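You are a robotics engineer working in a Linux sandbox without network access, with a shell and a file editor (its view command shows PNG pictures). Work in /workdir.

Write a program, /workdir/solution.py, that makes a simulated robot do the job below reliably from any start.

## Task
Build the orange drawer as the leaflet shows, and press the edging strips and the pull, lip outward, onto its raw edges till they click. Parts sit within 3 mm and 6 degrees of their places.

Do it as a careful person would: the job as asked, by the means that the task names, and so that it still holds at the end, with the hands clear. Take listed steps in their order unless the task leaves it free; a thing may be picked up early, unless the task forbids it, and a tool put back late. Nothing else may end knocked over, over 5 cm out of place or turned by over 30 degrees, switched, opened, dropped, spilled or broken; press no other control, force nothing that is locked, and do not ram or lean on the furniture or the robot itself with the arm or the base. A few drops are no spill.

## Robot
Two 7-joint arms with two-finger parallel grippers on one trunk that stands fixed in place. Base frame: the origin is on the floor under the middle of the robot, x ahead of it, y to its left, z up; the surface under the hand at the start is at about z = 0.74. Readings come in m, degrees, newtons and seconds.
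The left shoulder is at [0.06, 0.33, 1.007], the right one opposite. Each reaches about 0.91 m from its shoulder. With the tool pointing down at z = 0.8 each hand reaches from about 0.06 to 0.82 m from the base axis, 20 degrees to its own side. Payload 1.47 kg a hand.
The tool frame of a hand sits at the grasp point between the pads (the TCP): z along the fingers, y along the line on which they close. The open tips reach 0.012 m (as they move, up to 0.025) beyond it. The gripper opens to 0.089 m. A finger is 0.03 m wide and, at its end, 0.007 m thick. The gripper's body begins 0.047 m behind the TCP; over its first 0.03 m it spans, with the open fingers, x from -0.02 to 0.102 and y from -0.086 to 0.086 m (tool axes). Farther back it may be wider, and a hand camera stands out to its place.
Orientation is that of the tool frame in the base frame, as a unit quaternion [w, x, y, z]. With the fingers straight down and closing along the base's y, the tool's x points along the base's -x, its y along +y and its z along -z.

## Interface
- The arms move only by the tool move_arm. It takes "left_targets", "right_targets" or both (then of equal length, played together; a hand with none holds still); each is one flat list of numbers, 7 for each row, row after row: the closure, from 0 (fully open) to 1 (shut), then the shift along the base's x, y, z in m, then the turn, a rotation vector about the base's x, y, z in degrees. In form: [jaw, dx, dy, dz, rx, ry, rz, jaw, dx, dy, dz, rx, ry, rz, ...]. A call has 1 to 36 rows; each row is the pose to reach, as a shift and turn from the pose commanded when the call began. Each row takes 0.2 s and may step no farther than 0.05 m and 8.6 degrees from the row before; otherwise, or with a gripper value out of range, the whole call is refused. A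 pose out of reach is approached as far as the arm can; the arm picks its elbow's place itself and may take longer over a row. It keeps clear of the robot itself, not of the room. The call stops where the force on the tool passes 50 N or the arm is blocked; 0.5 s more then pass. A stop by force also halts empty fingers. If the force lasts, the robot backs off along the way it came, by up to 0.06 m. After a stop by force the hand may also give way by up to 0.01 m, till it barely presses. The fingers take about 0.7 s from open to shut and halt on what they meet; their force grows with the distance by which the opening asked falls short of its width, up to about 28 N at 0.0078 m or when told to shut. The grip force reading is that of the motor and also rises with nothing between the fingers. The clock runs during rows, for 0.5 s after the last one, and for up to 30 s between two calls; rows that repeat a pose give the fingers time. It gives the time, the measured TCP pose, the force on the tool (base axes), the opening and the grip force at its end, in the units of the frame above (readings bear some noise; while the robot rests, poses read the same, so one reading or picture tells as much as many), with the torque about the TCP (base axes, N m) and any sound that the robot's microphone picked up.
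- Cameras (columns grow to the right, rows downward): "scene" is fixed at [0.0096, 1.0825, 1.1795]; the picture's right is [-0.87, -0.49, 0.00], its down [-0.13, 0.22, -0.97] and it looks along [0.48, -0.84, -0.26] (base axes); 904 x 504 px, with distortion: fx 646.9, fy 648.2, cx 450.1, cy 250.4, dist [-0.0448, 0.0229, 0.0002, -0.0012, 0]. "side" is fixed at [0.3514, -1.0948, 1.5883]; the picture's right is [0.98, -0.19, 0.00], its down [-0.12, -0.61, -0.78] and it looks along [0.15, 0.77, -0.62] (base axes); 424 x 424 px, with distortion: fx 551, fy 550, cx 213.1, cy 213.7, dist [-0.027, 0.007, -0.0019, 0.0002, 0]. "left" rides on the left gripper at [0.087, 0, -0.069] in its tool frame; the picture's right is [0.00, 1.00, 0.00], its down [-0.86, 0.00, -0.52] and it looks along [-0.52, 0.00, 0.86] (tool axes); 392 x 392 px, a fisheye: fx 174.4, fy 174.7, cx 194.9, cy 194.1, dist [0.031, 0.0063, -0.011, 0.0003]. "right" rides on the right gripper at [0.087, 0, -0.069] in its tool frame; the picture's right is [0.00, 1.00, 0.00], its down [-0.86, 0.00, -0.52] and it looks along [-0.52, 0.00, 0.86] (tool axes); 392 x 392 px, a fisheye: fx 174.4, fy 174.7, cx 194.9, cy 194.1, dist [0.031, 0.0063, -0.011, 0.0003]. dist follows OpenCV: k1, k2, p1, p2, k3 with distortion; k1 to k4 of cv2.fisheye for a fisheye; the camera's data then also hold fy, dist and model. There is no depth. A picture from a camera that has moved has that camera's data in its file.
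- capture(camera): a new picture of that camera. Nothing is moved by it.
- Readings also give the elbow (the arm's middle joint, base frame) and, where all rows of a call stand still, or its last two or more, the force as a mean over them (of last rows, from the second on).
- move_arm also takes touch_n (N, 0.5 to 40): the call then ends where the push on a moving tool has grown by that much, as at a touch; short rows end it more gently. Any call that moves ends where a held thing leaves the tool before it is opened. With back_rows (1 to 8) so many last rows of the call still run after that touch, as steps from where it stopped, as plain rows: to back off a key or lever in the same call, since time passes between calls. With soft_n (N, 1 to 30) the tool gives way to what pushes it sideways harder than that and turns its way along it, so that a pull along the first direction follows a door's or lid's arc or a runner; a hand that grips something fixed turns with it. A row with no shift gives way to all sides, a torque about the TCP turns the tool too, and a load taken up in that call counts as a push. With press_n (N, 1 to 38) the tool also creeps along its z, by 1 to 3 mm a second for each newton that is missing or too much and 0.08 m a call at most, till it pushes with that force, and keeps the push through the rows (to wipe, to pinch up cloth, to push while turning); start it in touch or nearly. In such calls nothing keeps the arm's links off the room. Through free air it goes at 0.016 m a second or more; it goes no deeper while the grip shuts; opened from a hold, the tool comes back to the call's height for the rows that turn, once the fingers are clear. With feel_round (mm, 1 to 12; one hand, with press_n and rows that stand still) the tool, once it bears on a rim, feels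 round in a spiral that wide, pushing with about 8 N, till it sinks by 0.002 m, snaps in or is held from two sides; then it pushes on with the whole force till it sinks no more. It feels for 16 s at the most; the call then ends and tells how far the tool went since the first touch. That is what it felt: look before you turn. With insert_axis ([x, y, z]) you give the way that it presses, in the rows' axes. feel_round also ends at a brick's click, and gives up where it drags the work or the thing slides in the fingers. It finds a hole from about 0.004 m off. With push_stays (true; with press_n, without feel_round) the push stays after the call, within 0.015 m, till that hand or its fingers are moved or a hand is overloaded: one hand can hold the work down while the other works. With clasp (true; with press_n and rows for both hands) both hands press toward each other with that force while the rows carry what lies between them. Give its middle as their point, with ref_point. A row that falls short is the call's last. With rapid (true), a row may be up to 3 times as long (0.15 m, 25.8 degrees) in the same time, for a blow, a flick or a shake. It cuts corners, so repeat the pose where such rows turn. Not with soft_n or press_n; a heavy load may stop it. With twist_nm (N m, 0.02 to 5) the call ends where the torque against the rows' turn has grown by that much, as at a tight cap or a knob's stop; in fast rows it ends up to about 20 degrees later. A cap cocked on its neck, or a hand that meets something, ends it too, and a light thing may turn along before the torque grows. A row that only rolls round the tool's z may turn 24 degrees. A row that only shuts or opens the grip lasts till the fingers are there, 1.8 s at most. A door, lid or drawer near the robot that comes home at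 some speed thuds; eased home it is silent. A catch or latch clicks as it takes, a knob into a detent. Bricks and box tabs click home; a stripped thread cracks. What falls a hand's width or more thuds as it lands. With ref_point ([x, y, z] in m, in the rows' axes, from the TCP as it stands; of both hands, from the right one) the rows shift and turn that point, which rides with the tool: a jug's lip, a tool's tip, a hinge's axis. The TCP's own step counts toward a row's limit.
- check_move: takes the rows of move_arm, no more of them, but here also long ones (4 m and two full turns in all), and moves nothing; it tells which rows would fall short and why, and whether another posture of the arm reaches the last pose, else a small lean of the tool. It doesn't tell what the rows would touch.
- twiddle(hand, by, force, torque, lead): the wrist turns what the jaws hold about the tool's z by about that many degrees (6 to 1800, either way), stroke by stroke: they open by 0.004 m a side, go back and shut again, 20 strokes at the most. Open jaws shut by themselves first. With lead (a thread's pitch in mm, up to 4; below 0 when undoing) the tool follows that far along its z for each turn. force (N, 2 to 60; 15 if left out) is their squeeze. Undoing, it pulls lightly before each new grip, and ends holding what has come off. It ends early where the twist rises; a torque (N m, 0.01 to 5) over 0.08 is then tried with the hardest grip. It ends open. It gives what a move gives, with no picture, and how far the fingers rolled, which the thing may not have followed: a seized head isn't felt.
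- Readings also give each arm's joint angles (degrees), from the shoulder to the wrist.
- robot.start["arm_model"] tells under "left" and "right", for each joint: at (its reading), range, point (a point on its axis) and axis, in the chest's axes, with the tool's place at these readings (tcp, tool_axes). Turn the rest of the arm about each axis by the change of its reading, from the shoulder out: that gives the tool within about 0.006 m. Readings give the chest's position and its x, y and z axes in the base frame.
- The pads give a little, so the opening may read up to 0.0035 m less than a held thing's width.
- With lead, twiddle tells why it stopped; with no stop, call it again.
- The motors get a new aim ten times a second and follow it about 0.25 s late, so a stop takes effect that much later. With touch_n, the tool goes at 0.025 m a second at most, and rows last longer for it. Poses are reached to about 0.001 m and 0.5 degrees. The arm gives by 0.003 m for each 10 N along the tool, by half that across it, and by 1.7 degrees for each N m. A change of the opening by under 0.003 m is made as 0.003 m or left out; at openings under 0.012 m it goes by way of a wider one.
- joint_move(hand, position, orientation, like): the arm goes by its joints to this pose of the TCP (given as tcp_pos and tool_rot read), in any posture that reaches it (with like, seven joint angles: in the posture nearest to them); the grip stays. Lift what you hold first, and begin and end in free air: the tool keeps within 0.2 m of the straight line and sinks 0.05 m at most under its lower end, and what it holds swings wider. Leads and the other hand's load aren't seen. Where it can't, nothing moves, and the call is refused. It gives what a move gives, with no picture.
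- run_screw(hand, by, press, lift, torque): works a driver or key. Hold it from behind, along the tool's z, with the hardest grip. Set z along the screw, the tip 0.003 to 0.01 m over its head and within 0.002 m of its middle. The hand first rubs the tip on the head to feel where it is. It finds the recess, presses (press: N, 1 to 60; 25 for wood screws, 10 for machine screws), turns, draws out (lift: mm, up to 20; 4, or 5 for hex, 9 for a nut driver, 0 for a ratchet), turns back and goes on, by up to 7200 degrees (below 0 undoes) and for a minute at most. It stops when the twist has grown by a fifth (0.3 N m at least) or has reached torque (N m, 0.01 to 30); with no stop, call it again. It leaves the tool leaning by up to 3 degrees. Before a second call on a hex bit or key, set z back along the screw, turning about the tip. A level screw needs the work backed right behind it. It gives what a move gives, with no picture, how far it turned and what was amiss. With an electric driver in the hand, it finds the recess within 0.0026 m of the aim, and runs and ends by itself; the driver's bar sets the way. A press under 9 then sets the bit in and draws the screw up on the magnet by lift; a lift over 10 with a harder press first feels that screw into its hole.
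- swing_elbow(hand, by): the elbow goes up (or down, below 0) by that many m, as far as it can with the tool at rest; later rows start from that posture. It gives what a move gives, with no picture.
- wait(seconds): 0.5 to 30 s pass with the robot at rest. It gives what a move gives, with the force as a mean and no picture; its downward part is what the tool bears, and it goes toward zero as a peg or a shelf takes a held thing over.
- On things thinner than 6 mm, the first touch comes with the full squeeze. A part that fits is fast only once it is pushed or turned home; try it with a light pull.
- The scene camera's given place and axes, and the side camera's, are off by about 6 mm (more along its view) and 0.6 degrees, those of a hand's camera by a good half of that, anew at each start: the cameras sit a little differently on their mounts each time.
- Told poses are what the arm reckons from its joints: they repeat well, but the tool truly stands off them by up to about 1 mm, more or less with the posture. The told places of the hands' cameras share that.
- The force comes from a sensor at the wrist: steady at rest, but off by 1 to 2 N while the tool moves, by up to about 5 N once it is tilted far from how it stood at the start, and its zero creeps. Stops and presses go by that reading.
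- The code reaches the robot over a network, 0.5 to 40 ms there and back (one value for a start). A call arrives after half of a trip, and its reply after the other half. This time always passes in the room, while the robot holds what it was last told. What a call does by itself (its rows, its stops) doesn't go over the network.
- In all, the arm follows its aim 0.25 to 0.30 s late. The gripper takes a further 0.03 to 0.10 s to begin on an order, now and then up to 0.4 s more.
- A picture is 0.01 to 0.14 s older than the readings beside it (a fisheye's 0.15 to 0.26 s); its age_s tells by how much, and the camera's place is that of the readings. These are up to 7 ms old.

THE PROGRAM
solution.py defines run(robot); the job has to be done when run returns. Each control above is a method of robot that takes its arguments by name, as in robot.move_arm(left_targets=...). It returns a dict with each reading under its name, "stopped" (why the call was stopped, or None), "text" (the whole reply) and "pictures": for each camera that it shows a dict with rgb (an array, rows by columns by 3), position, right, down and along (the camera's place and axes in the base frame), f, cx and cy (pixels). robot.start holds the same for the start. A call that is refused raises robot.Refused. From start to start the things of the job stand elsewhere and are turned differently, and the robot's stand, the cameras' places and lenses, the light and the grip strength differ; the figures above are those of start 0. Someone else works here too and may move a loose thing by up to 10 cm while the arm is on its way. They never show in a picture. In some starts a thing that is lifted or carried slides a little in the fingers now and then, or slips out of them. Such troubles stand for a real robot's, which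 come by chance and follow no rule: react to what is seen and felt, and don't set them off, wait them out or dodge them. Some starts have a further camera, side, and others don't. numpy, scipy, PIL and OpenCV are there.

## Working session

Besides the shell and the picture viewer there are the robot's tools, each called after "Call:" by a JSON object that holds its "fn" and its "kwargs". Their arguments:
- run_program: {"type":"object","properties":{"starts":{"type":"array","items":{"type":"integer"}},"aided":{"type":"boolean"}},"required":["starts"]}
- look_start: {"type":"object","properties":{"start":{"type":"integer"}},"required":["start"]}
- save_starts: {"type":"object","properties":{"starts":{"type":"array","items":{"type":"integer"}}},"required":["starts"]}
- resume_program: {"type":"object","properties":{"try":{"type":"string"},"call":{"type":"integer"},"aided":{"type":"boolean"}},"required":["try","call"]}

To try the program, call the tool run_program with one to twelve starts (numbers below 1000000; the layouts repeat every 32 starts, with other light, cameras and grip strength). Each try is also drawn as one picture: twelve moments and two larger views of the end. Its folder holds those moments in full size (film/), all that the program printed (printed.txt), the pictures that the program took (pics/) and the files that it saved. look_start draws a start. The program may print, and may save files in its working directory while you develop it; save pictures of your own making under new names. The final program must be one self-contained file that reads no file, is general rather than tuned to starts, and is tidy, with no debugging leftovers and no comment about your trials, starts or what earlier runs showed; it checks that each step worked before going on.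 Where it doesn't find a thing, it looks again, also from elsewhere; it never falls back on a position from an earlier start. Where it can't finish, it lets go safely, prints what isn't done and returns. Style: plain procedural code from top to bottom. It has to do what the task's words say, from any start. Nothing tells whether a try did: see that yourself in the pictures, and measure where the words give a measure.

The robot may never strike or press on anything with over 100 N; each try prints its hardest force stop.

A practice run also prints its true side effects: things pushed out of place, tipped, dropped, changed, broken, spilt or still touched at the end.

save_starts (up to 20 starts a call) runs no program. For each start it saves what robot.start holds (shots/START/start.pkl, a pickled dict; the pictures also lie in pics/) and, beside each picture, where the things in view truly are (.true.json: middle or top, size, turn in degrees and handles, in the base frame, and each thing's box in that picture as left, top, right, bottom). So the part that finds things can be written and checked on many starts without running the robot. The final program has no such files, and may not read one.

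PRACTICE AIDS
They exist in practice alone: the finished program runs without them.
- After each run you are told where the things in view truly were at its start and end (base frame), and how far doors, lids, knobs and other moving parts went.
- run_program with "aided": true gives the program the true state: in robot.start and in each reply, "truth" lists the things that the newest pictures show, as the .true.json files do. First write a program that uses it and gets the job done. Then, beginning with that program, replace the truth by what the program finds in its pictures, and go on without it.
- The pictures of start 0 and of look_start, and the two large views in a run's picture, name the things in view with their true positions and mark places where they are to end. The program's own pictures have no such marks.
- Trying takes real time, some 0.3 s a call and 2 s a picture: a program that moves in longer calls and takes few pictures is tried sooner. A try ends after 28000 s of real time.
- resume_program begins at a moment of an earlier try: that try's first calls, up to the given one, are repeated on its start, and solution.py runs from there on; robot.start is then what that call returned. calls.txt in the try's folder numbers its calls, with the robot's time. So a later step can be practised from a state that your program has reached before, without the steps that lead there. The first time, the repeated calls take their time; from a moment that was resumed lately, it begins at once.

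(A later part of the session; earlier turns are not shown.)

```bash
cd /workdir && cat src/d_search.py src/z_dev.py
```

```text
# ---------------------------------------------------------------- finding parts

GRID = 0.002
VOXEL = np.array([GRID, GRID, 0.004])
WORK_AREA = np.array([[0.1, -0.62], [1.02, 0.7]])
TOP_LOOK = {'pull': 'grey', 'long strip': 'red', 'short strip': 'red'}
FACE_LOOK = {'back': 'white', 'side': 'white', 'front': 'red'}
# The least and the most warmth and redness that the faces of each kind of part show.
HUES = {kind: np.array(limits) for kinds, limits in (
    (['front'], [(0.2, -1), (2, 1)]),
    (['back', 'side'], [(-0.08, -1), (0.7, 0.3)]),
    (DIVIDERS, [(0.22, -1), (1, 0.3)]),
    (['long strip', 'short strip'], [(0.12, 0.25), (2, 1)]),
    (['pull'], [(-0.1, -1), (0.25, 0.3)])) for kind in kinds}


def likeness(colour, look):
    """How much colours look like raw wood, the blue table top, or the red, white or grey parts."""
    brightness = np.maximum(colour[..., 0], 0) + 10
    warm, green = colour[..., 1] / brightness, colour[..., 2] / brightness
    if look == 'wood':
        return np.log(brightness) + 2 * green + np.clip(warm, 0, 0.27) * 1.6
    if look == 'table':
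        return np.float32(warm < -0.028)
    if look == 'red':
        return np.minimum(0.3 * warm - 5 * green, 0.7)
    return (1 if look == 'white' else 0.2) * np.log(brightness) - 3 * np.clip(abs(warm - 0.04), 0.03, 0.16)


def plane(area, height):
    """Points in a level plane, one for each four by four cells of the area's map."""
    size = np.ceil((area[1] - area[0]) / GRID / 4).astype(int)
    x, y = (area[0, a] + (np.arange(size[a]) * 4 + 1.5) * GRID for a in range(2))
    return np.stack([*np.meshgrid(x, y), np.full(size[::-1], height)], axis=-1)


def laid_flat(picture, image, points):
    """A picture's image mapped onto a plane, and the weight of each cell: more for near ones, none for hidden ones."""
    weight = visible(picture, points, []) / np.linalg.norm(points - eye(picture)[:3, 3], axis=-1) ** 4
    fine = cv2.resize(np.float32(np.dstack([project(picture, points), weight])), None, fx=4, fy=4)
    return cv2.remap(image, fine[..., 0], fine[..., 1], cv2.INTER_LINEAR), fine[..., 2]


def top_view(pictures, look, height, area):
    """A map of the likeness in a level plane, in which only what lies in that plane is sharp."""
    total, weights = 0, 1e-9
    for picture in pictures:
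        view, weight = laid_flat(picture, likeness(picture.image, look), plane(area, height))
        total, weights = total + weight * view, weights + weight
    usual = np.percentile((total / weights)[weights >= np.mean(weights)], 15)
    return (total + 4 * usual) / (weights + 4)


def rectangles(view, area, length, width, count, lenience=0.1):
    """The places (contrast, x, y, yaw) where a rectangle stands out most, both at its flanks and at its ends.
    lenience is the share with which the better of the two counts."""
    def mean(image, along, across):
        return cv2.blur(image, (int(along / GRID / 2) * 2 + 1, int(across / GRID / 2) * 2 + 1))

    def either(image, distance, axis, choose):
        return choose(*(np.roll(image, way * round(distance / GRID), axis) for way in (-1, 1)))

    found, middle, usual = [], np.array(view.shape[::-1]) / 2, float(np.median(view))
    for yaw in range(0, 180, 3):
        turn = flat(0, 0, 0, yaw)[:2, :2]
        half = abs(turn.T) @ middle
        back = np.c_[turn, middle - turn @ half]
        turned = cv2.warpAffine(view, back, (2 * half).astype(int), flags=cv2.WARP_INVERSE_MAP | cv2.INTER_LINEAR,
                                borderValue=usual)
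        stripe, patch = mean(turned, length, 0.004), mean(turned, 0.012, width - 0.003)
        inner = cv2.erode(mean(patch, 0.03, 0), np.ones((1, int((length - 0.04) / GRID) | 1)))
        flanks = inner - either(stripe, width / 2 + 0.005, 0, np.maximum)
        ends = np.minimum(inner, either(patch, length / 2 - 0.008, 1, np.minimum))
        ends -= either(patch, length / 2 + 0.008, 1, np.maximum)
        contrast = np.minimum(flanks, ends) + lenience * abs(flanks - ends)
        for _ in range(count):
            _, best, _, (column, row) = cv2.minMaxLoc(contrast)
            found.append((best, *(area[0] + back @ [column, row, 1] * GRID), yaw))
            contrast[max(0, row - 8):row + 9, max(0, column - 30):column + 31] = -9
    return found


def obstacles(but=None):
    """The solids of the drawer, the racks and the known loose parts."""
    loose = [(part.pose, SOLIDS[part.kind]) for part in cell.loose if part is not but]
    return solids_of(cell.built, cell.drawer) + cell.racks + loose


def to_middle(kind):
    return frame((0, 0, -0.006 if kind in STRIPS else -SIZE[kind][2] / 2))


def spine(kind, pose):
    """Points along the middle of a part."""
    return apply(pose @ to_middle(kind), np.linspace(-0.48, 0.48, 19)[:, None] * [SIZE[kind][0], 0, 0])


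def taken(kind, pose):
    """Whether a known thing already lies where this part would."""
    return np.mean(distances(spine(kind, pose), obstacles()) < 0.0015) > 0.4


def sightings(pictures, kind, area, fallen, count):
    """Rough poses at which the pictures may show such a part, the likeliest first."""
    length, width, height = SIZE[kind]
    rests = np.arange(0, 0.08, 0.012) if fallen else (-0.002, 0.012) if kind in STRIPS else (0, 0.006)
    postures = [(0, TOP_LOOK.get(kind, 'wood'), width, height)]
    if fallen and kind not in STRIPS:
        postures.append((90, FACE_LOOK.get(kind, 'wood'), height, width))
    found = []
    for (roll, look, across, tall), rest in product(postures, rests):
        view = top_view(pictures, look, TABLE + rest + tall, area)
        for contrast, x, y, yaw in rectangles(view, area, length, across, count + 4):
            found.append((contrast, x, y, TABLE + rest + tall / 2, yaw, roll))
    best = []
    for contrast, x, y, z, yaw, roll in sorted(found, reverse=True):
        if len(best) < count and all(np.hypot(*(other.pose[:2, 3] - (x, y))) > 0.022 for other in best):
            pose = flat(x, y, z, yaw) @ rolled(roll) @ frame((0, 0, height / 2))
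            if not taken(kind, pose):
                best.append(SimpleNamespace(kind=kind, pose=pose, contrast=contrast, fallen=fallen))
    return best


def nearest(pictures, pose, count):
    """The pictures that show a place from closest by."""
    points = apply(pose, [(x, 0, 0) for x in (-0.06, 0, 0.06)])
    showing = [picture for picture in pictures if visible(picture, points, []).sum() > 1]
    return sorted(showing, key=lambda picture: np.linalg.norm((eye(picture) - pose)[:3, 3]))[:count] or pictures[:1]


def unrest(kind, pose):
    """How unlikely it is that a part has come to rest in this pose."""
    stable = (0, 16, 44, 90, 180) if kind == 'pull' else (0, 45, 90, 180) if kind in STRIPS else (0, 90)
    sunk = TABLE - apply(pose, corners(SOLIDS[kind]))[:, 2].min()
    return np.clip(abs(abs(roll_of(pose)) - np.array(stable)).min() - 4, 0, 8) + max(0, sunk - 0.002) * 3000


def refine(pictures, part):
    """Lay a part's edges on those in the pictures in each way that it may lie, and keep the best."""
    kind, middle, blockers = part.kind, to_middle(part.kind), obstacles(part)
    tumbled = part.fallen or kind in STRIPS
    spread = (2, 2, 3, 2, 2.5, 1) if tumbled else (2, 1.5, 3, 0.3, 1.5, 1)
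    lifts, rolls = ((0, -10, 10), range(0, 360, 15)) if tumbled else ([0], [0])
    pitches = (0, -10, 10) if part.fallen else [0]
    turns = (0, 180) if kind in ONE_WAY else [0]
    axes, fits = level(part.pose @ middle), []
    for lift, pitch, roll, turn in product(lifts, pitches, rolls, turns):
        guess = nudge(axes, [0, 0, lift, 0, pitch, 0]) @ part.pose @ middle @ rolled(roll) @ flat(0, 0, 0, turn)
        fits.append(fit(pictures, alone(kind), guess @ inv(middle), spread, (8, 3, 2), blockers, axes))
    best = max(fits, key=lambda seen: seen.merit + 12 * seen.ends - unrest(kind, seen.pose))
    part.pose, part.score, part.ends = best.pose, best.score, best.ends
    part.margin = dev_margin(kind, best, fits)  # DEV


def missing(kind):
    """How many parts of a kind are still needed but not known."""
    return [name for name, _ in cell.to_do].count(kind) - [part.kind for part in cell.loose].count(kind)


def find_parts(pictures, kind):
    """Add the parts of a kind that the pictures show standing about to the known ones."""
    candidates = sightings(pictures, kind, WORK_AREA, False, missing(kind) + 2)
    for part in candidates:
        refine(nearest(pictures, part.pose, 5), part)
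    for part in sorted(candidates, key=lambda part: -part.score - 0.5 * part.ends - part.contrast):
        plausible = part.score > 0.48 and part.ends > 0.25 and part.contrast > (0.05 if kind == 'pull' else 0.18)
        if plausible and missing(kind) and not taken(kind, part.pose):
            cell.loose.append(part)
    log_candidates(kind, candidates)  # DEV


def find_table(pictures):
    """Map where the table top is bare, and find the part of it that lies short of the leaflet."""
    cell.bare = top_view(pictures, 'table', TABLE, WORK_AREA) > 0.3
    nearer = cell.bare[:, :int((cell.drawer[0, 3] - 0.1 - WORK_AREA[0, 0]) / GRID)]
    edge = np.flatnonzero(np.r_[True, nearer.mean(0) < 0.25])[-1]
    across = np.flatnonzero(cell.bare[:, edge:].mean(1) > 0.3)
    cell.table = WORK_AREA[0] + GRID * np.array([[edge, across[0]], [0, across[-1]]])
    cell.table[1, 0] = cell.turning_x + 0.24


def find_rack(pictures, kind):
    """Add a rack to the known things, if the pictures show it."""
    length, width, height = SIZE[kind]
    points = plane(WORK_AREA, TABLE)
    unclaimed = inside([cell.table], points[..., :2])
    unclaimed &= distances(points, solids_of(cell.built, cell.drawer) + cell.racks) > 0.01
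    covered = cv2.resize(np.float32(unclaimed), None, fx=4, fy=4) * ~cell.bare
    found = sorted(rectangles(covered, WORK_AREA, length, width, 2, lenience=0.5))
    places = [flat(x, y, TABLE + height, yaw) for _, x, y, yaw in found[-5:]]
    fits = [fit(nearest(pictures, place, 4), alone(kind), place @ flat(along, 0, 0, turn), (4, 3, 0.5, 0.1, 0.1, 1),
                (12, 4, 2), obstacles()) for place, turn, along in product(places, (0, 180), (-0.018, 0, 0.018))]
    best = max(fits, key=lambda seen: seen.score)
    log('rack', kind, offset(np.eye(4), best.pose), np.sort([seen.score for seen in fits])[::-1][:6])  # DEV
    if best.score > 0.5:
        cell.racks.append((best.pose, SOLIDS[kind]))


def survey(shift):
    """Pictures of the whole table, each hand taking those of its own side."""
    x, y = cell.turning_x + shift, cell.drawer[1, 3]
    stations = ((-0.17, 0.14), (-0.02, 0.14), (0.13, 0.14), (0.13, 0.34), (-0.02, 0.34), (-0.17, 0.34))
    return [look_from(hand, viewpoint(hand, x + ahead, y + (aside - shift) * SIDE[hand], 0.27))
            for hand in HANDS for ahead, aside in stations]


def nearer_hand(pose):
    return 'left' if pose[1, 3] > 0 else 'right'


def look_around(hand, pose):
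    x, y = pose[:2, 3]
    stations = ((0, 0), (0.12, -0.1), (0.12, 0.1), (-0.12, 0.1), (-0.12, -0.1))
    return [look_from(hand, viewpoint(hand, x + ahead, y + aside, 0.23)) for ahead, aside in stations]


def examine(hand, part):
    """Look at a part from both of its sides and from above, to see how it lies."""
    above = min((level(part.pose), level(part.pose) @ HALF_TURN), key=lambda pose: abs(wrist_turn(hand, pose @ DOWN)))
    pictures = [look_from(hand, viewpoint(hand, *apply(above, (0.05, aside, 0))[:2], 0.19, bearing(above[:3, 0]), 0))
                for aside in (-0.2, -0.09, 0.09, 0.2, 0)]
    refine(pictures, part)
    log(' examined', part.kind, part.score, part.ends, 'roll', roll_of(part.pose), 'margin', part.margin)  # DEV
    return pictures


def edge_volume(pictures, area):
    """How well the pictures agree on an edge at each point over the area, by column, row and layer.
    The angle of each complex value is twice the edge's heading."""
    layers = []
    for height in TABLE + np.arange(0, 0.11, VOXEL[2]):
        total, weights = 0, 12
        for picture in pictures:
            view, weight = laid_flat(picture, picture.image, plane(area, height))
            slopes = cv2.Sobel(view, -1, 0, 1) - 1j * cv2.Sobel(view, -1, 1, 0)
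            edges = (slopes ** 2).sum(-1) / (view[..., 0] + 30) ** 2
            total += np.sqrt(weight) * edges / (cv2.dilate(abs(edges), None) + 0.15)
            weights += np.sqrt(weight)
        layers.append((total / weights).T)
    return np.pad(np.dstack(layers), ((0, 1),) * 3)


def long_edges(pictures, area, length, count):
    """Frames in the middle of the clearest straight edges of this length that belong to no known thing."""
    volume, corner = edge_volume(pictures, area), np.r_[area[0], TABLE]
    strength = abs(volume)
    seeds = np.argwhere((strength > 0.25) & (strength == maximum_filter(strength, (5, 5, 3))))
    seeds = seeds[distances(corner + seeds * VOXEL, obstacles()) > 0.004]
    steps = np.arange(-27, 28) * length / 24
    slants, found = np.radians(list(product(range(-4, 5), range(-27, 28, 3)))), []
    for seed in seeds[np.argsort(-strength[tuple(seeds.T)])[:1500]]:
        yaw, pitch = (slants + [np.angle(volume[tuple(seed)]) / 2, 0]).T
        ways = np.c_[np.cos(yaw), np.sin(yaw), np.tan(pitch)] * np.cos(pitch)[:, None]
        cells = np.clip(np.rint(seed + steps[:, None, None] * ways / VOXEL).astype(int), -1, np.array(volume.shape) - 1)
        sums = np.cumsum(np.maximum(0, np.real(volume[tuple(cells.T)].T * np.exp(-2j * yaw))), axis=0)
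        beyond = (sums[3:] - sums[:-3]) / 3
        scores = (sums[27:-3] - sums[3:-27]) / 24 - 0.4 * (beyond[:-27] + beyond[27:])
        step, way = np.unravel_index(scores.argmax(), scores.shape)
        middle = corner + seed * VOXEL + (step - 11.5) * length / 24 * ways[way]
        found.append((scores.max(), *middle, *np.degrees([yaw[way], pitch[way]])))
    best = []
    for _, x, y, z, yaw, pitch in sorted(found, reverse=True):
        if len(best) < count and all(np.linalg.norm(apply(inv(edge), (x, y, z)) / [3, 1, 1.5]) > 0.005 for edge in best):
            best.append(flat(x, y, z, yaw) @ frame(turn=(0, -pitch, 0)))
    return best


def buried(kind, pose, solids):
    """The share of a part that would lie in the solids or in the table."""
    length, width, height = SIZE[kind]
    across = [(0, z) for z in np.linspace(-height, 0, 7)] + [(y, -0.004) for y in (-width / 2, width / 2)]
    points = apply(pose, [(x * length, y, z) for x in np.linspace(-0.5, 0.5, 15) for y, z in across])
    cores = [(place, np.array(boxes) + [[0.001], [-0.001]]) for place, boxes in solids]
    return np.mean((distances(points, cores) == 0) | (points[:, 2] < TABLE - 0.004))


def conviction(pictures, kind, seen):
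    """How sure a fit is: the part's edges and colour show, and it rests on something without passing through it."""
    others, core, rim = obstacles(), spine(kind, seen.pose), apply(seen.pose, EDGES[kind][0])
    colour = np.concatenate([colours(picture, core)[visible(picture, core, others)] for picture in pictures])
    matching = inside([HUES[kind]], np.c_[colour[:, 1] / (colour[:, 0] + 10), likeness(colour, 'red')])
    floating = min(distances(rim, others).min(), rim[:, 2].min() - TABLE)
    doubts = [0.8 * (0.7 - matching.sum() / (len(matching) + 5)), 15 * (floating - 0.004),
              2 * (buried(kind, seen.pose, others) - 0.05), 20 * (cell.table[0, 0] - seen.pose[0, 3])]
    return seen.score + 0.5 * seen.ends - np.clip(doubts, 0, [0.5, 0.5, 0.25, 0.5]).sum()


def strays(pictures, kind, area, count):
    """Poses at which long edges in the pictures may belong to such a part, whichever way it lies."""
    found, blockers = [], obstacles()
    for edge in long_edges(pictures, area, SIZE[kind][0], 24):
        near = nearest(pictures, edge, 4)
        guesses = [edge @ rolled(roll) @ frame((0, side * SIZE[kind][1] / 2, 0))
                   for roll in range(0, 360, 18) for side in (-1, 1)]
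        fits = [fit(near, alone(kind), guess, (3, 1, 1.5, 4, 1, 0.5), (6, 2), blockers, level(edge))
                for guess in guesses if not taken(kind, guess)]
        found += [(conviction(near, kind, seen), seen.pose) for seen in fits if seen.score > 0.4]
    best = []
    for _, pose in sorted(found, key=lambda pair: -pair[0]):
        apart = [np.linalg.norm(((other.pose - pose) @ to_middle(kind))[:3, 3]) > 0.02 for other in best]
        if len(best) < count and all(apart):
            best.append(SimpleNamespace(kind=kind, pose=pose, fallen=True))
    return best


def find_stray(pictures, kind, area):
    """Look closely at what may be such a part lying anyhow, and add the first that is one to the known ones."""
    area = np.clip(area, cell.table[0] - 0.06, cell.table[1] + [0.3, 0.06])
    candidates = sightings(pictures, kind, area, True, 4) + strays(pictures, kind, area, 3)
    candidates += [SimpleNamespace(kind=kind, pose=cell.drawer @ place, fallen=True)
                   for name, place in cell.to_do[:1] if name == kind]
    for part in candidates:
        near = nearest(pictures, part.pose, 5)
        refine(near, part)
        part.conviction = conviction(near, kind, part)
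    for part in sorted(candidates, key=lambda part: -part.conviction)[:4]:
        log_stray(part, candidates)  # DEV
        if part.conviction > 0.5 and not taken(kind, part.pose):
            close = examine(nearer_hand(part.pose), part)
            log(' conviction', conviction(close, kind, part))  # DEV
            if part.score > 0.56 and conviction(close, kind, part) > 0.78 and not taken(kind, part.pose):
                cell.loose.append(part)
                return True
    return False


def search(kind):
    """Look for a part round where one was last seen, and then all over the table."""
    last = cell.last_seen.get(kind)
    if last is not None and find_stray(look_around(nearer_hand(last), last), kind, last[:2, 3] + [[-0.26], [0.26]]):
        return
    for shift in (0.04, -0.06):
        if find_stray(survey(shift), kind, WORK_AREA):
            return
    raise RuntimeError(f'no {kind} is to be seen')


def find_drawer(pictures):
    """Find the drawer where it was, or else by its FRONT label. Returns whether the pictures show it."""
    view, labels = top_view(pictures, 'red', BOTTOM_HEIGHT, WORK_AREA), []
    for _, x, y, yaw in sorted(rectangles(view, WORK_AREA, 0.05, 0.014, 4), reverse=True):
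        if len(labels) < 5 and all(np.hypot(*(label[:2, 3] - (x, y))) > 0.03 for label in labels):
            labels.append(flat(x, y, BOTTOM_HEIGHT, yaw))
    guesses = [cell.drawer @ flat(0, 0, 0, turn) for turn in range(-24, 25, 8)]
    guesses += [label @ flat(0, 0, 0, turn + error) @ frame((0, 0.078, 0))
                for label in labels for turn in (0, 180) for error in (-8, 0, 8)]
    fits = [fit(pictures, cell.built, guess, (4, 4, 2, 0.3, 0.3, 2), (14, 5, 2)) for guess in guesses]
    best = max(fits, key=lambda seen: seen.score)
    log('drawer', offset(np.eye(4), best.pose), np.array([seen.score for seen in fits[:12]]))  # DEV
    if best.score > 0.5:
        cell.drawer = flat(*best.pose[:2, 3], BOTTOM_HEIGHT, bearing(best.pose[:3, 0]))
    return best.score > 0.5
import pickle, time, builtins
np.set_printoptions(precision=2, suppress=True, linewidth=200)
DEV = SimpleNamespace(pics=[], truth=[], calls=0, out=[], t0=time.time())
NAME = {'drawer bottom':'bottom','edge pull strip':'pull','long divider':'long divider','short divider':'short divider','long drawer back':'back','long edging strip':'long strip','short edging strip':'short strip','orange drawer front':'front','slotted drawer side':'side'}
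def log(*a):
    with open('log.txt', 'a') as f: builtins.print(f'[{DEV.calls} p{len(DEV.pics)-1}]', *[round(float(x),2) if isinstance(x,(float,np.floating)) else x for x in a], file=f)
def log_call(hand, options):
    r = cell.reading
    extra = [l for l in r['text'].split('\n') if not l.startswith(('left_', 'right_', 'time_s', 'chest', 'left joints', 'right joints'))]
    if extra or options or r['stopped']:
        log('    call', hand, options, np.array(r[hand+'_tcp_pos'])*1000, r[hand+'_force'], r[hand+'_torque'], r[hand+'_grip_width']*1000, ' | '.join(extra).replace('the force on the tool changed by as much as was asked','TOUCH').replace("; the commanded pose now lies on the row's line, as far along as the tool got",''))
def log_picture(p, data):
    d = dict(vars(p)); del d['image']; d.update(call=DEV.calls, joints=cell.reading[p.hand+'_joint angles'], truth=DEV.truth, mount=cell.mount[p.hand].copy(), state=pickle.dumps({k: v for k, v in vars(cell).items() if k not in ('robot', 'reading', 'views', 'free')}))
    DEV.pics.append(d)
def spy(robot):
    def wrapped(name):
        def call(**kw):
            DEV.calls += 1
            r = getattr(robot, name)(**kw)
            DEV.truth = r.get('truth') or DEV.truth
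            return r
        return call
    DEV.truth = robot.start.get('truth', [])
    return SimpleNamespace(start=robot.start, Refused=robot.Refused, **{n: wrapped(n) for n in ('move_arm', 'capture', 'check_move', 'joint_move', 'wait', 'swing_elbow')})
def from_truth(tr):
    out = []
    for t in tr:
        k = NAME.get(t['name'])
        if not k: continue
        b = np.array(SOLIDS[k]); c = (b[:,0].min(0)+b[:,1].max(0))/2
        T = flat(*t['centre'], t['yaw']) @ frame(-c)
        if k == 'bottom': T[2,3] = .756
        out.append(SimpleNamespace(kind=k, pose=T, tilt=t['tilt']))
    return out
def log_truth(kind, pose):
    c = [p for p in from_truth(DEV.truth) if p.kind == kind]
    if c:
        p = min(c, key=lambda p: np.linalg.norm(p.pose[:3,3]-pose[:3,3])); log('  truth', kind, offset(level(pose), p.pose)[[0,1,2,5]], 'tilt', p.tilt)
def dev_margin(kind, best, fits):
    alt = [s.merit - unrest(kind, s.pose) for s in fits if min(np.linalg.norm(offset(best.pose@h, s.pose)[3:]) for h in [np.eye(4)]+[HALF_TURN]*(kind not in ONE_WAY)) > 25]
    return round(best.merit - unrest(kind, best.pose) - max(alt)) if alt else ''
def log_candidates(kind, cs):
    log('found', kind, ' '.join(('+' if any(q is p for q in cell.loose) else '-') + '%.0f/%.0f/%.0f' % (p.contrast*100, p.score*100, p.ends*100) + ('(%.0f,%.0f,%.0f r%.0f m%s)' % (*p.pose[:3,3]*1000, roll_of(p.pose), p.margin) if any(q is p for q in cell.loose) or p.fallen else '') for p in cs))
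def log_stray(p, cs):
    log('stray', p.kind, [q is p for q in cs].index(True), '%.0f/%.0f/%.0f(%.0f,%.0f,%.0f r%.0f m%s)' % (p.conviction*100, p.score*100, p.ends*100, *(p.pose@to_middle(p.kind))[:3,3]*1000, roll_of(p.pose), p.margin))
real_run = run
def run(robot):
    try:
        real_run(spy(robot))
    finally:
        log('real time', time.time()-DEV.t0, 'cpu', time.process_time())
        pickle.dump(DEV.pics, open('pics.pkl', 'wb'))
        if hasattr(cell, 'free'): np.save('free.npy', cell.free)
```

```bash
cd /workdir/dev && cat rp.py cases.py ed.py k9.py v5.py; ls; ls cache | head -80; nproc; ls ..
```

```text
"offline replay from the png and json files of any run"
import glob,pickle,os,sys,time,json
for f in sorted(glob.glob('/workdir/src/[a-y]_*.py')): exec(compile(open(f).read(),f,'exec'))
exec(open('/workdir/src/z_dev.py').read())
VERBOSE=[False]
def log(*a):
    if VERBOSE[0]: print(*[round(float(x),2) if isinstance(x,(float,np.floating)) else x for x in a])
MIX=np.array([[0.33, 1, -0.5], [0.34, 0, 1], [0.33, -1, -0.5]], np.float32)
def rdir(r): return '/workdir/runs/'+r.replace('_','_start')
def files(r):
    return {int(os.path.basename(f).split('_')[0]):f for f in sorted(glob.glob(rdir(r)+'/pics/*.png'),key=lambda f:int(os.path.basename(f).split('_')[0])) if not os.path.basename(f).startswith('000_')}
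def load(f,width=0.089):
    d=json.load(open(f[:-3]+'json')); hand='left' if 'left' in f else 'right'
    E=np.eye(4); E[:3,:3]=Rotation.from_matrix(np.array([d['right'],d['down'],d['along']]).T).as_matrix(); E[:3,3]=d['position']
    rgb=np.ascontiguousarray(cv2.imread(f)[:,:,::-1]); mix=MIX.copy(); mix[:,1:]-=mix[:,:1]*cell.tint[hand]; half=width*500
    fingers=[box(34,16,tip_length(width)*1000+1,-70,y=s*(half+7.5)) for s in (-1,1)]+[box(36,45,-18,-70,y=s*(half+24)) for s in (-1,1)]
    return SimpleNamespace(hand=hand,tool=E@inv(LENS),image=rgb.astype(np.float32)@mix,rgb=rgb,gripper=fingers+[box(76,150,-48,-200)],focal=np.array([d['f'],d['fy']]),centre=np.array([d['cx'],d['cy']]),dist=d['dist'],n=int(os.path.basename(f).split('_')[0]))
def fresh():
    vars(cell).clear()
    vars(cell).update(clicked=False,unsure=True,turning_x=.48,drawer=flat(.52,0,BOTTOM_HEIGHT,0),built=alone('bottom'),to_do=[(k,p) for k,ps in STEPS for p in ps],loose=[],racks=[],last_seen={},blocked=[],views=[],jaw={h:OPEN for h in HANDS},held={h:None for h in HANDS},mount={h:np.eye(4) for h in HANDS},tint={h:np.zeros(2) for h in HANDS})
QUEUE=[]
def look_from(hand,pose):
    f=QUEUE.pop(0); assert hand in f,(hand,f)
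    return load(f)
def prepared(r,again=False):
    "the state after prepare()"
    fresh(); F=files(r); c=f'/workdir/dev/cache/{r}.pkl'
    if again or not os.path.exists(c):
        QUEUE[:]=F.values(); prepare(); s=dict(vars(cell)); s['views']=[p.n for p in cell.views]; pickle.dump(s,open(c,'wb'))
    vars(cell).update(pickle.load(open(c,'rb'))); cell.views=[load(F[n]) for n in cell.views]
    return F
def draw(p,items,k=2):
    im=cv2.resize(p.rgb,None,fx=k,fy=k,interpolation=cv2.INTER_CUBIC)
    for n,(model,T) in enumerate(items):
        m,h,_=edges_in_view(p,model,T,[b for j,(M,U) in enumerate(items) if j!=n for b in solids_of(M,U)])
        for a,b in zip(project(p,m-h*.35),project(p,m+h*.35)):
            cv2.line(im,tuple(np.int32(((a+.5)*k-.5)*16)),tuple(np.int32(((b+.5)*k-.5)*16)),[(0,255,0),(255,0,255),(0,255,255)][min(n,1+n%2)],1,cv2.LINE_AA,4)
    return im
def ortho(p,z,area,res=.00025):
    x,y=np.meshgrid(np.arange(area[0][0],area[1][0],res),np.arange(area[1][1],area[0][1],-res))
    px=project(p,np.dstack([x,y,np.full(x.shape,z)])).astype(np.float32)
    return cv2.remap(p.rgb,px,None,cv2.INTER_CUBIC)
def show(rows): cv2.imwrite('/workdir/v/a.png',np.vstack([np.hstack(r) for r in rows])[:,:,::-1])
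exec(open('/workdir/dev/rp.py').read())
END={'102':(.533,-.052,169),'104':(.563,.058,168),'108':(.561,.07,-89),'112':(.505,.058,-8),'113':(.52,.065,22),'115':(.538,-.059,-82),'116':(.505,.106,178),'117':(.602,.027,99),'118':(.506,.107,-78),'119':(.502,.111,112),'121':(.512,.089,170)}
SS,LD,SD='short strip','long divider','short divider'
CASES=[('019_101',96,SS),('019_102',277,LD),('019_104',510,SS),('019_108',437,'long strip'),('020_112',229,LD),('020_112',409,SD),('020_113',543,SS),('020_114',93,'back'),('020_114',145,'back'),('020_115',586,'pull'),('020_116',560,SS),('020_117',479,SS),('020_117',556,SS),('020_118',273,LD),('020_119',458,SS),('020_119',561,SS),('020_121',547,'pull')]
def case(r,n,kind):
    F=prepared(r); N=list(F); i=N.index(n); Q=[load(F[m]) for m in N[i:i+5]]; L=[load(F[m]) for m in N[i-3:i]]
    order=[k for k,_ in STEPS]; last=eye(Q[0])[:2,3]
    if r[4:] in END:
        x,y,yaw=END[r[4:]]; cell.drawer=flat(x,y,BOTTOM_HEIGHT,yaw)
        while cell.to_do[0][0]!=kind: cell.built.append(cell.to_do.pop(0))
        cell.drawer=level(fit(L,cell.built,cell.drawer,(2,2,.1,.1,.1,1)).pose)
        cell.loose=[p for p in cell.loose if order.index(p.kind)>=order.index(kind)]
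    there=lambda k,T,b: fit(nearest(Q+L,T,4),alone(k),T,(.5,.5,.5,.3,.3,.3),(3,2),b)
    cell.loose=[p for p in cell.loose if (s:=there(p.kind,p.pose,obstacles(p))).score+.3*s.ends>.55 and not (p.kind==kind and np.hypot(*(p.pose[:2,3]-last))<.03)]
    if r[4:] in END:
        while missing(kind)>1: cell.built.append(cell.to_do.pop(0))
    return Q,last
import sys
def sub(f, old, new, n=1):
    p='/workdir/src/'+f; s=open(p).read()
    assert s.count(old)>=1, (f, old)
    assert n!=1 or s.count(old)==1, ('many', f, old)
    open(p,'w').write(s.replace(old,new))
def cut(f, start, end, new):
    p='/workdir/src/'+f; s=open(p).read()
    i=s.index(start); j=s.index(end,i) if end else len(s)
    open(p,'w').write(s[:i]+new+s[j:])
"plans for all parts in order"
exec(open('rp.py').read())
for d in sorted(glob.glob('/workdir/runs/019_*')+glob.glob('/workdir/runs/020_*'))[int(sys.argv[-1])::2]:
    r=os.path.basename(d).replace('start',''); prepared(r); out=[]; t=time.time()
    for hand,kind in (('left','pull'),('right','long strip')):
        tool=lambda h: flat(cell.drawer[0,3]-.12,cell.drawer[1,3],.8,0)
        s=free_spot(hand,kind); out.append('%.0f'%(distances(spine(kind,raised(s,.015)),obstacles()).min()*1000))
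    sh=distance_to_drag(0) and distance_to_drag(.015); old=cell.drawer; cell.drawer=frame((-sh,0,0))@old
    out.append('drag %.0f unreach %d'%(sh*1000,sum(not any(reaches(h,k,p,inv(grasp(k,1,0,usual_along(k)).pose)) for h in HANDS) for k,p in cell.to_do))); cell.drawer=old
    while cell.to_do:
        kind,place=cell.to_do[0]; ps=[p for p in cell.loose if p.kind==kind]
        if ps:
            p=min(ps,key=lambda p:np.linalg.norm((p.pose-cell.drawer)[:2,3])); pl=plan_pick(usual_hand(kind),p,place); forget(p)
            if pl.room<.003 or pl.grip.roll and abs(roll_of(p.pose))<20: out.append('[%s room %.1f roll %.0f al %.0f c%.0f]'%(kind,pl.room*1000,pl.grip.roll,pl.grip.along*1000,pl.cost))
        cell.built.append(cell.to_do.pop(0))
    print(r[4:],'%.0fs'%(time.time()-t),*out,flush=True)
"v5.py SIZE COLS run name name ... -> v/a.png"
import sys, glob, cv2, numpy as np
size, cols, run = int(sys.argv[1]), int(sys.argv[2]), sys.argv[3]
ims = []
for n in sys.argv[4:]:
    f = sorted(glob.glob(f'/workdir/runs/{run}/pics/{n}_*.png'))[0]
    im = cv2.resize(cv2.imread(f), (size, size), interpolation=cv2.INTER_CUBIC)
    cv2.putText(im, n, (5, 20), 0, 0.6, (0, 255, 255), 2); ims.append(im)
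while len(ims) % cols: ims.append(np.zeros_like(ims[0]))
cv2.imwrite('/workdir/v/a.png', np.vstack([np.hstack(ims[i:i+cols]) for i in range(0, len(ims), cols)]))
a_geom_old.py
b4.pkl
base0.py
both.sh
cache
cal1.py
cases.py
d1.py
e1.py
e2.py
ed.py
f1.py
h1.py
h2.py
h3.py
h4.py
h5.py
j1.py
k1.py
k2.py
k3.py
k4.py
k5.py
k6.py
k7.py
k8.py
k9.py
lay.py
m0.py
m1.py
m2.py
m3.py
m4.py
names.py
off.py
p1.py
polish.py
r1.py
r2.py
r3.py
rp.py
s1.py
s2.py
s3.py
s4.py
solution_v19.py
src_v0
src_v17
src_v18
src_v19
t1.py
t2.py
t3.py
t4.py
t5.py
t6.py
tr.py
v1.py
v2.py
v3.py
v4.py
v5.py
vis0.py
vw.py
019_100.pkl
019_101.pkl
019_101_96.pkl
019_102.pkl
019_102_277.pkl
019_103.pkl
019_104.pkl
019_104_510.pkl
019_105.pkl
019_106.pkl
019_107.pkl
019_108.pkl
019_108_437.pkl
019_109.pkl
019_110.pkl
019_111.pkl
020_112.pkl
020_112_229.pkl
020_112_409.pkl
020_113.pkl
020_113_543.pkl
020_114.pkl
020_114_145.pkl
020_114_93.pkl
020_115.pkl
020_115_586.pkl
020_116.pkl
020_116_560.pkl
020_117.pkl
020_117_479.pkl
020_117_556.pkl
020_118.pkl
020_118_273.pkl
020_119.pkl
020_119_458.pkl
020_119_561.pkl
020_120.pkl
020_121.pkl
020_121_547.pkl
020_122.pkl
020_123.pkl
2
dev
ent.sh
fin.sh
lg.sh
mk.sh
pics
runs
shots
sm.sh
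solution.py
src
start0
v
```

```bash
cd /workdir/dev && cat k7.py both.sh; cat ../lg.sh ../sm.sh; cat ../runs/020_start114/printed.txt | head -40; cat ../runs/020_start118/printed.txt | head; ls ../runs/020_start114; head -5 ../runs/020_start114/calls.txt
```

```text
exec(open('cases.py').read())
half=int(sys.argv[-1])
class Stop(Exception): pass
def log_stray(p,cs):
    global C; C=cs; raise Stop
for r,n,kind in CASES[half::2]:
    Q,last=case(r,n,kind); t=time.time()
    try: find_stray(Q,kind,last+[[-.26],[.26]])
    except Stop: pass
    for i,c in enumerate(C): c.i=i
    C.sort(key=lambda c:-c.conviction); mid=lambda c:(c.pose@to_middle(kind))[:3,3]*1000
    same=[c for c in C if np.linalg.norm(mid(c)-mid(C[0]))<5]; rest=[c for c in C if np.linalg.norm(mid(c)-mid(C[0]))>=5]
    print(r[4:],n,kind[:7],'%.0fs'%(time.time()-t),[c.i for c in same],' '.join('%.0f:%.0f/%.0f(%.0f,%.0f,%.0f r%.0f)'%(c.conviction*100,c.score*100,c.ends*100,*mid(c),roll_of(c.pose)) for c in same[:1]+rest[:2]),flush=True)
    pickle.dump(C,open(f'cache/{r}_{n}.pkl','wb'))
#!/bin/bash
export OMP_NUM_THREADS=1 OPENBLAS_NUM_THREADS=1
python3 "$@" 0 > /tmp/h0.txt 2>&1 & python3 "$@" 1 > /tmp/h1.txt 2>&1; wait; cat /tmp/h0.txt /tmp/h1.txt
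#!/bin/bash
# lg.sh run_start  : compact log
cat /workdir/runs/$1/log.txt | sed -e 's/  */ /g' -e 's/\[ /[/g' -e "s/'insert_axis': \[[^]]*\]//" -e "s/'//g" -e 's/stopped in row [0-9]* ([a-z]* hand)//' -e 's/the [a-z]* tool went since the first touch//' -e 's/call //'
#!/bin/bash
# sm.sh run : short summary of every start of a run
for d in /workdir/runs/$1_*; do b=$(basename $d); echo "== $b"; /workdir/lg.sh $b | grep -E "TROUBLE|END|DRAG|hand over|put down|UNWIND|SHORT${2:+|$2}" | cut -c1-${W:-110} | head -${N:-14}; done
Trouble: the back slipped out of the fingers
Trouble: the back slipped out of the fingers
Trouble: the fingers did not get round the back
Trouble: the fingers did not get round the back
Trouble: the fingers did not get round the back
Trouble: the fingers did not get round the back
Not done: back, side, side, front, long divider, long divider, short divider, short divider, short divider, long strip, short strip, short strip, pull
Trouble: the long divider slipped out of the fingers
Trouble: no long divider is to be seen
Trouble: no long divider is to be seen
Trouble: no long divider is to be seen
Trouble: no long divider is to be seen
Trouble: no long divider is to be seen
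Not done: long divider, long divider, short divider, short divider, short divider, long strip, short strip, short strip, pull
calls.txt
film
film.png
pics
printed.txt
solution.py
1 4.8 s move_arm
2 6.3 s move_arm
3 11.7 s move_arm
4 11.7 s capture
5 13.1 s move_arm
```

```bash
cd /workdir/dev && python3 v5.py 500 3 020_start114 145 147 149 151 153 155 2>&1 || ls ../runs/020_start114/pics | grep png | tr '\n' ' '
```

```text
Traceback (most recent call last):
  File "/workdir/dev/v5.py", line 6, in <module>
    f = sorted(glob.glob(f'/workdir/runs/{run}/pics/{n}_*.png'))[0]
        ~~~~~~~~~~~~~~~~~~~~~~~~~~~~~~~~~~~~~~~~~~~~~~~~~~~~~~~~^^^
IndexError: list index out of range
000_left.png 000_right.png 000_scene.png 000_side.png 006_right.png 008_right.png 010_right.png 013_right.png 015_right.png 017_right.png 020_right.png 022_right.png 025_right.png 029_left.png 032_left.png 034_left.png 037_left.png 039_left.png 042_left.png 044_left.png 046_left.png 048_left.png 051_left.png 053_left.png 055_left.png 059_right.png 061_right.png 063_right.png 066_right.png 068_right.png 070_right.png 074_left.png 076_left.png 085_right.png 087_right.png 090_right.png 093_left.png 096_left.png 098_left.png 100_left.png 102_left.png 105_left.png 107_left.png 109_left.png 111_left.png 113_left.png 116_left.png 118_left.png 120_left.png 122_left.png 124_left.png 127_left.png 129_left.png 137_right.png 139_right.png 141_right.png 145_left.png 147_left.png 149_left.png 151_left.png 153_left.png 156_left.png 158_left.png 160_left.png 162_left.png 164_left.png 166_left.png 169_left.png 171_left.png 173_left.png 175_left.png 178_left.png 184_right.png 186_right.png 188_right.png 192_left.png 194_left.png 196_left.png 198_left.png 200_left.png 203_left.png 205_left.png 207_left.png 209_left.png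 211_left.png 213_left.png 215_left.png 217_left.png 219_left.png 221_left.png 224_left.png 230_right.png 232_right.png 234_right.png 238_left.png 240_left.png 242_left.png 244_left.png 246_left.png 249_left.png 251_left.png 253_left.png 255_left.png 257_left.png 259_left.png 261_left.png 263_left.png 265_left.png 267_left.png 270_left.png 276_right.png 278_right.png 280_right.png 283_left.png 285_left.png 288_left.png 290_left.png 292_left.png 295_left.png 297_left.png 299_left.png 301_left.png 303_left.png 305_left.png 307_left.png 309_left.png 311_left.png 313_left.png 315_left.png 
```

```bash
cd /workdir/dev && python3 v5.py 500 3 020_start114 145 147 149 151 153 164
```

```text
(no output)
```

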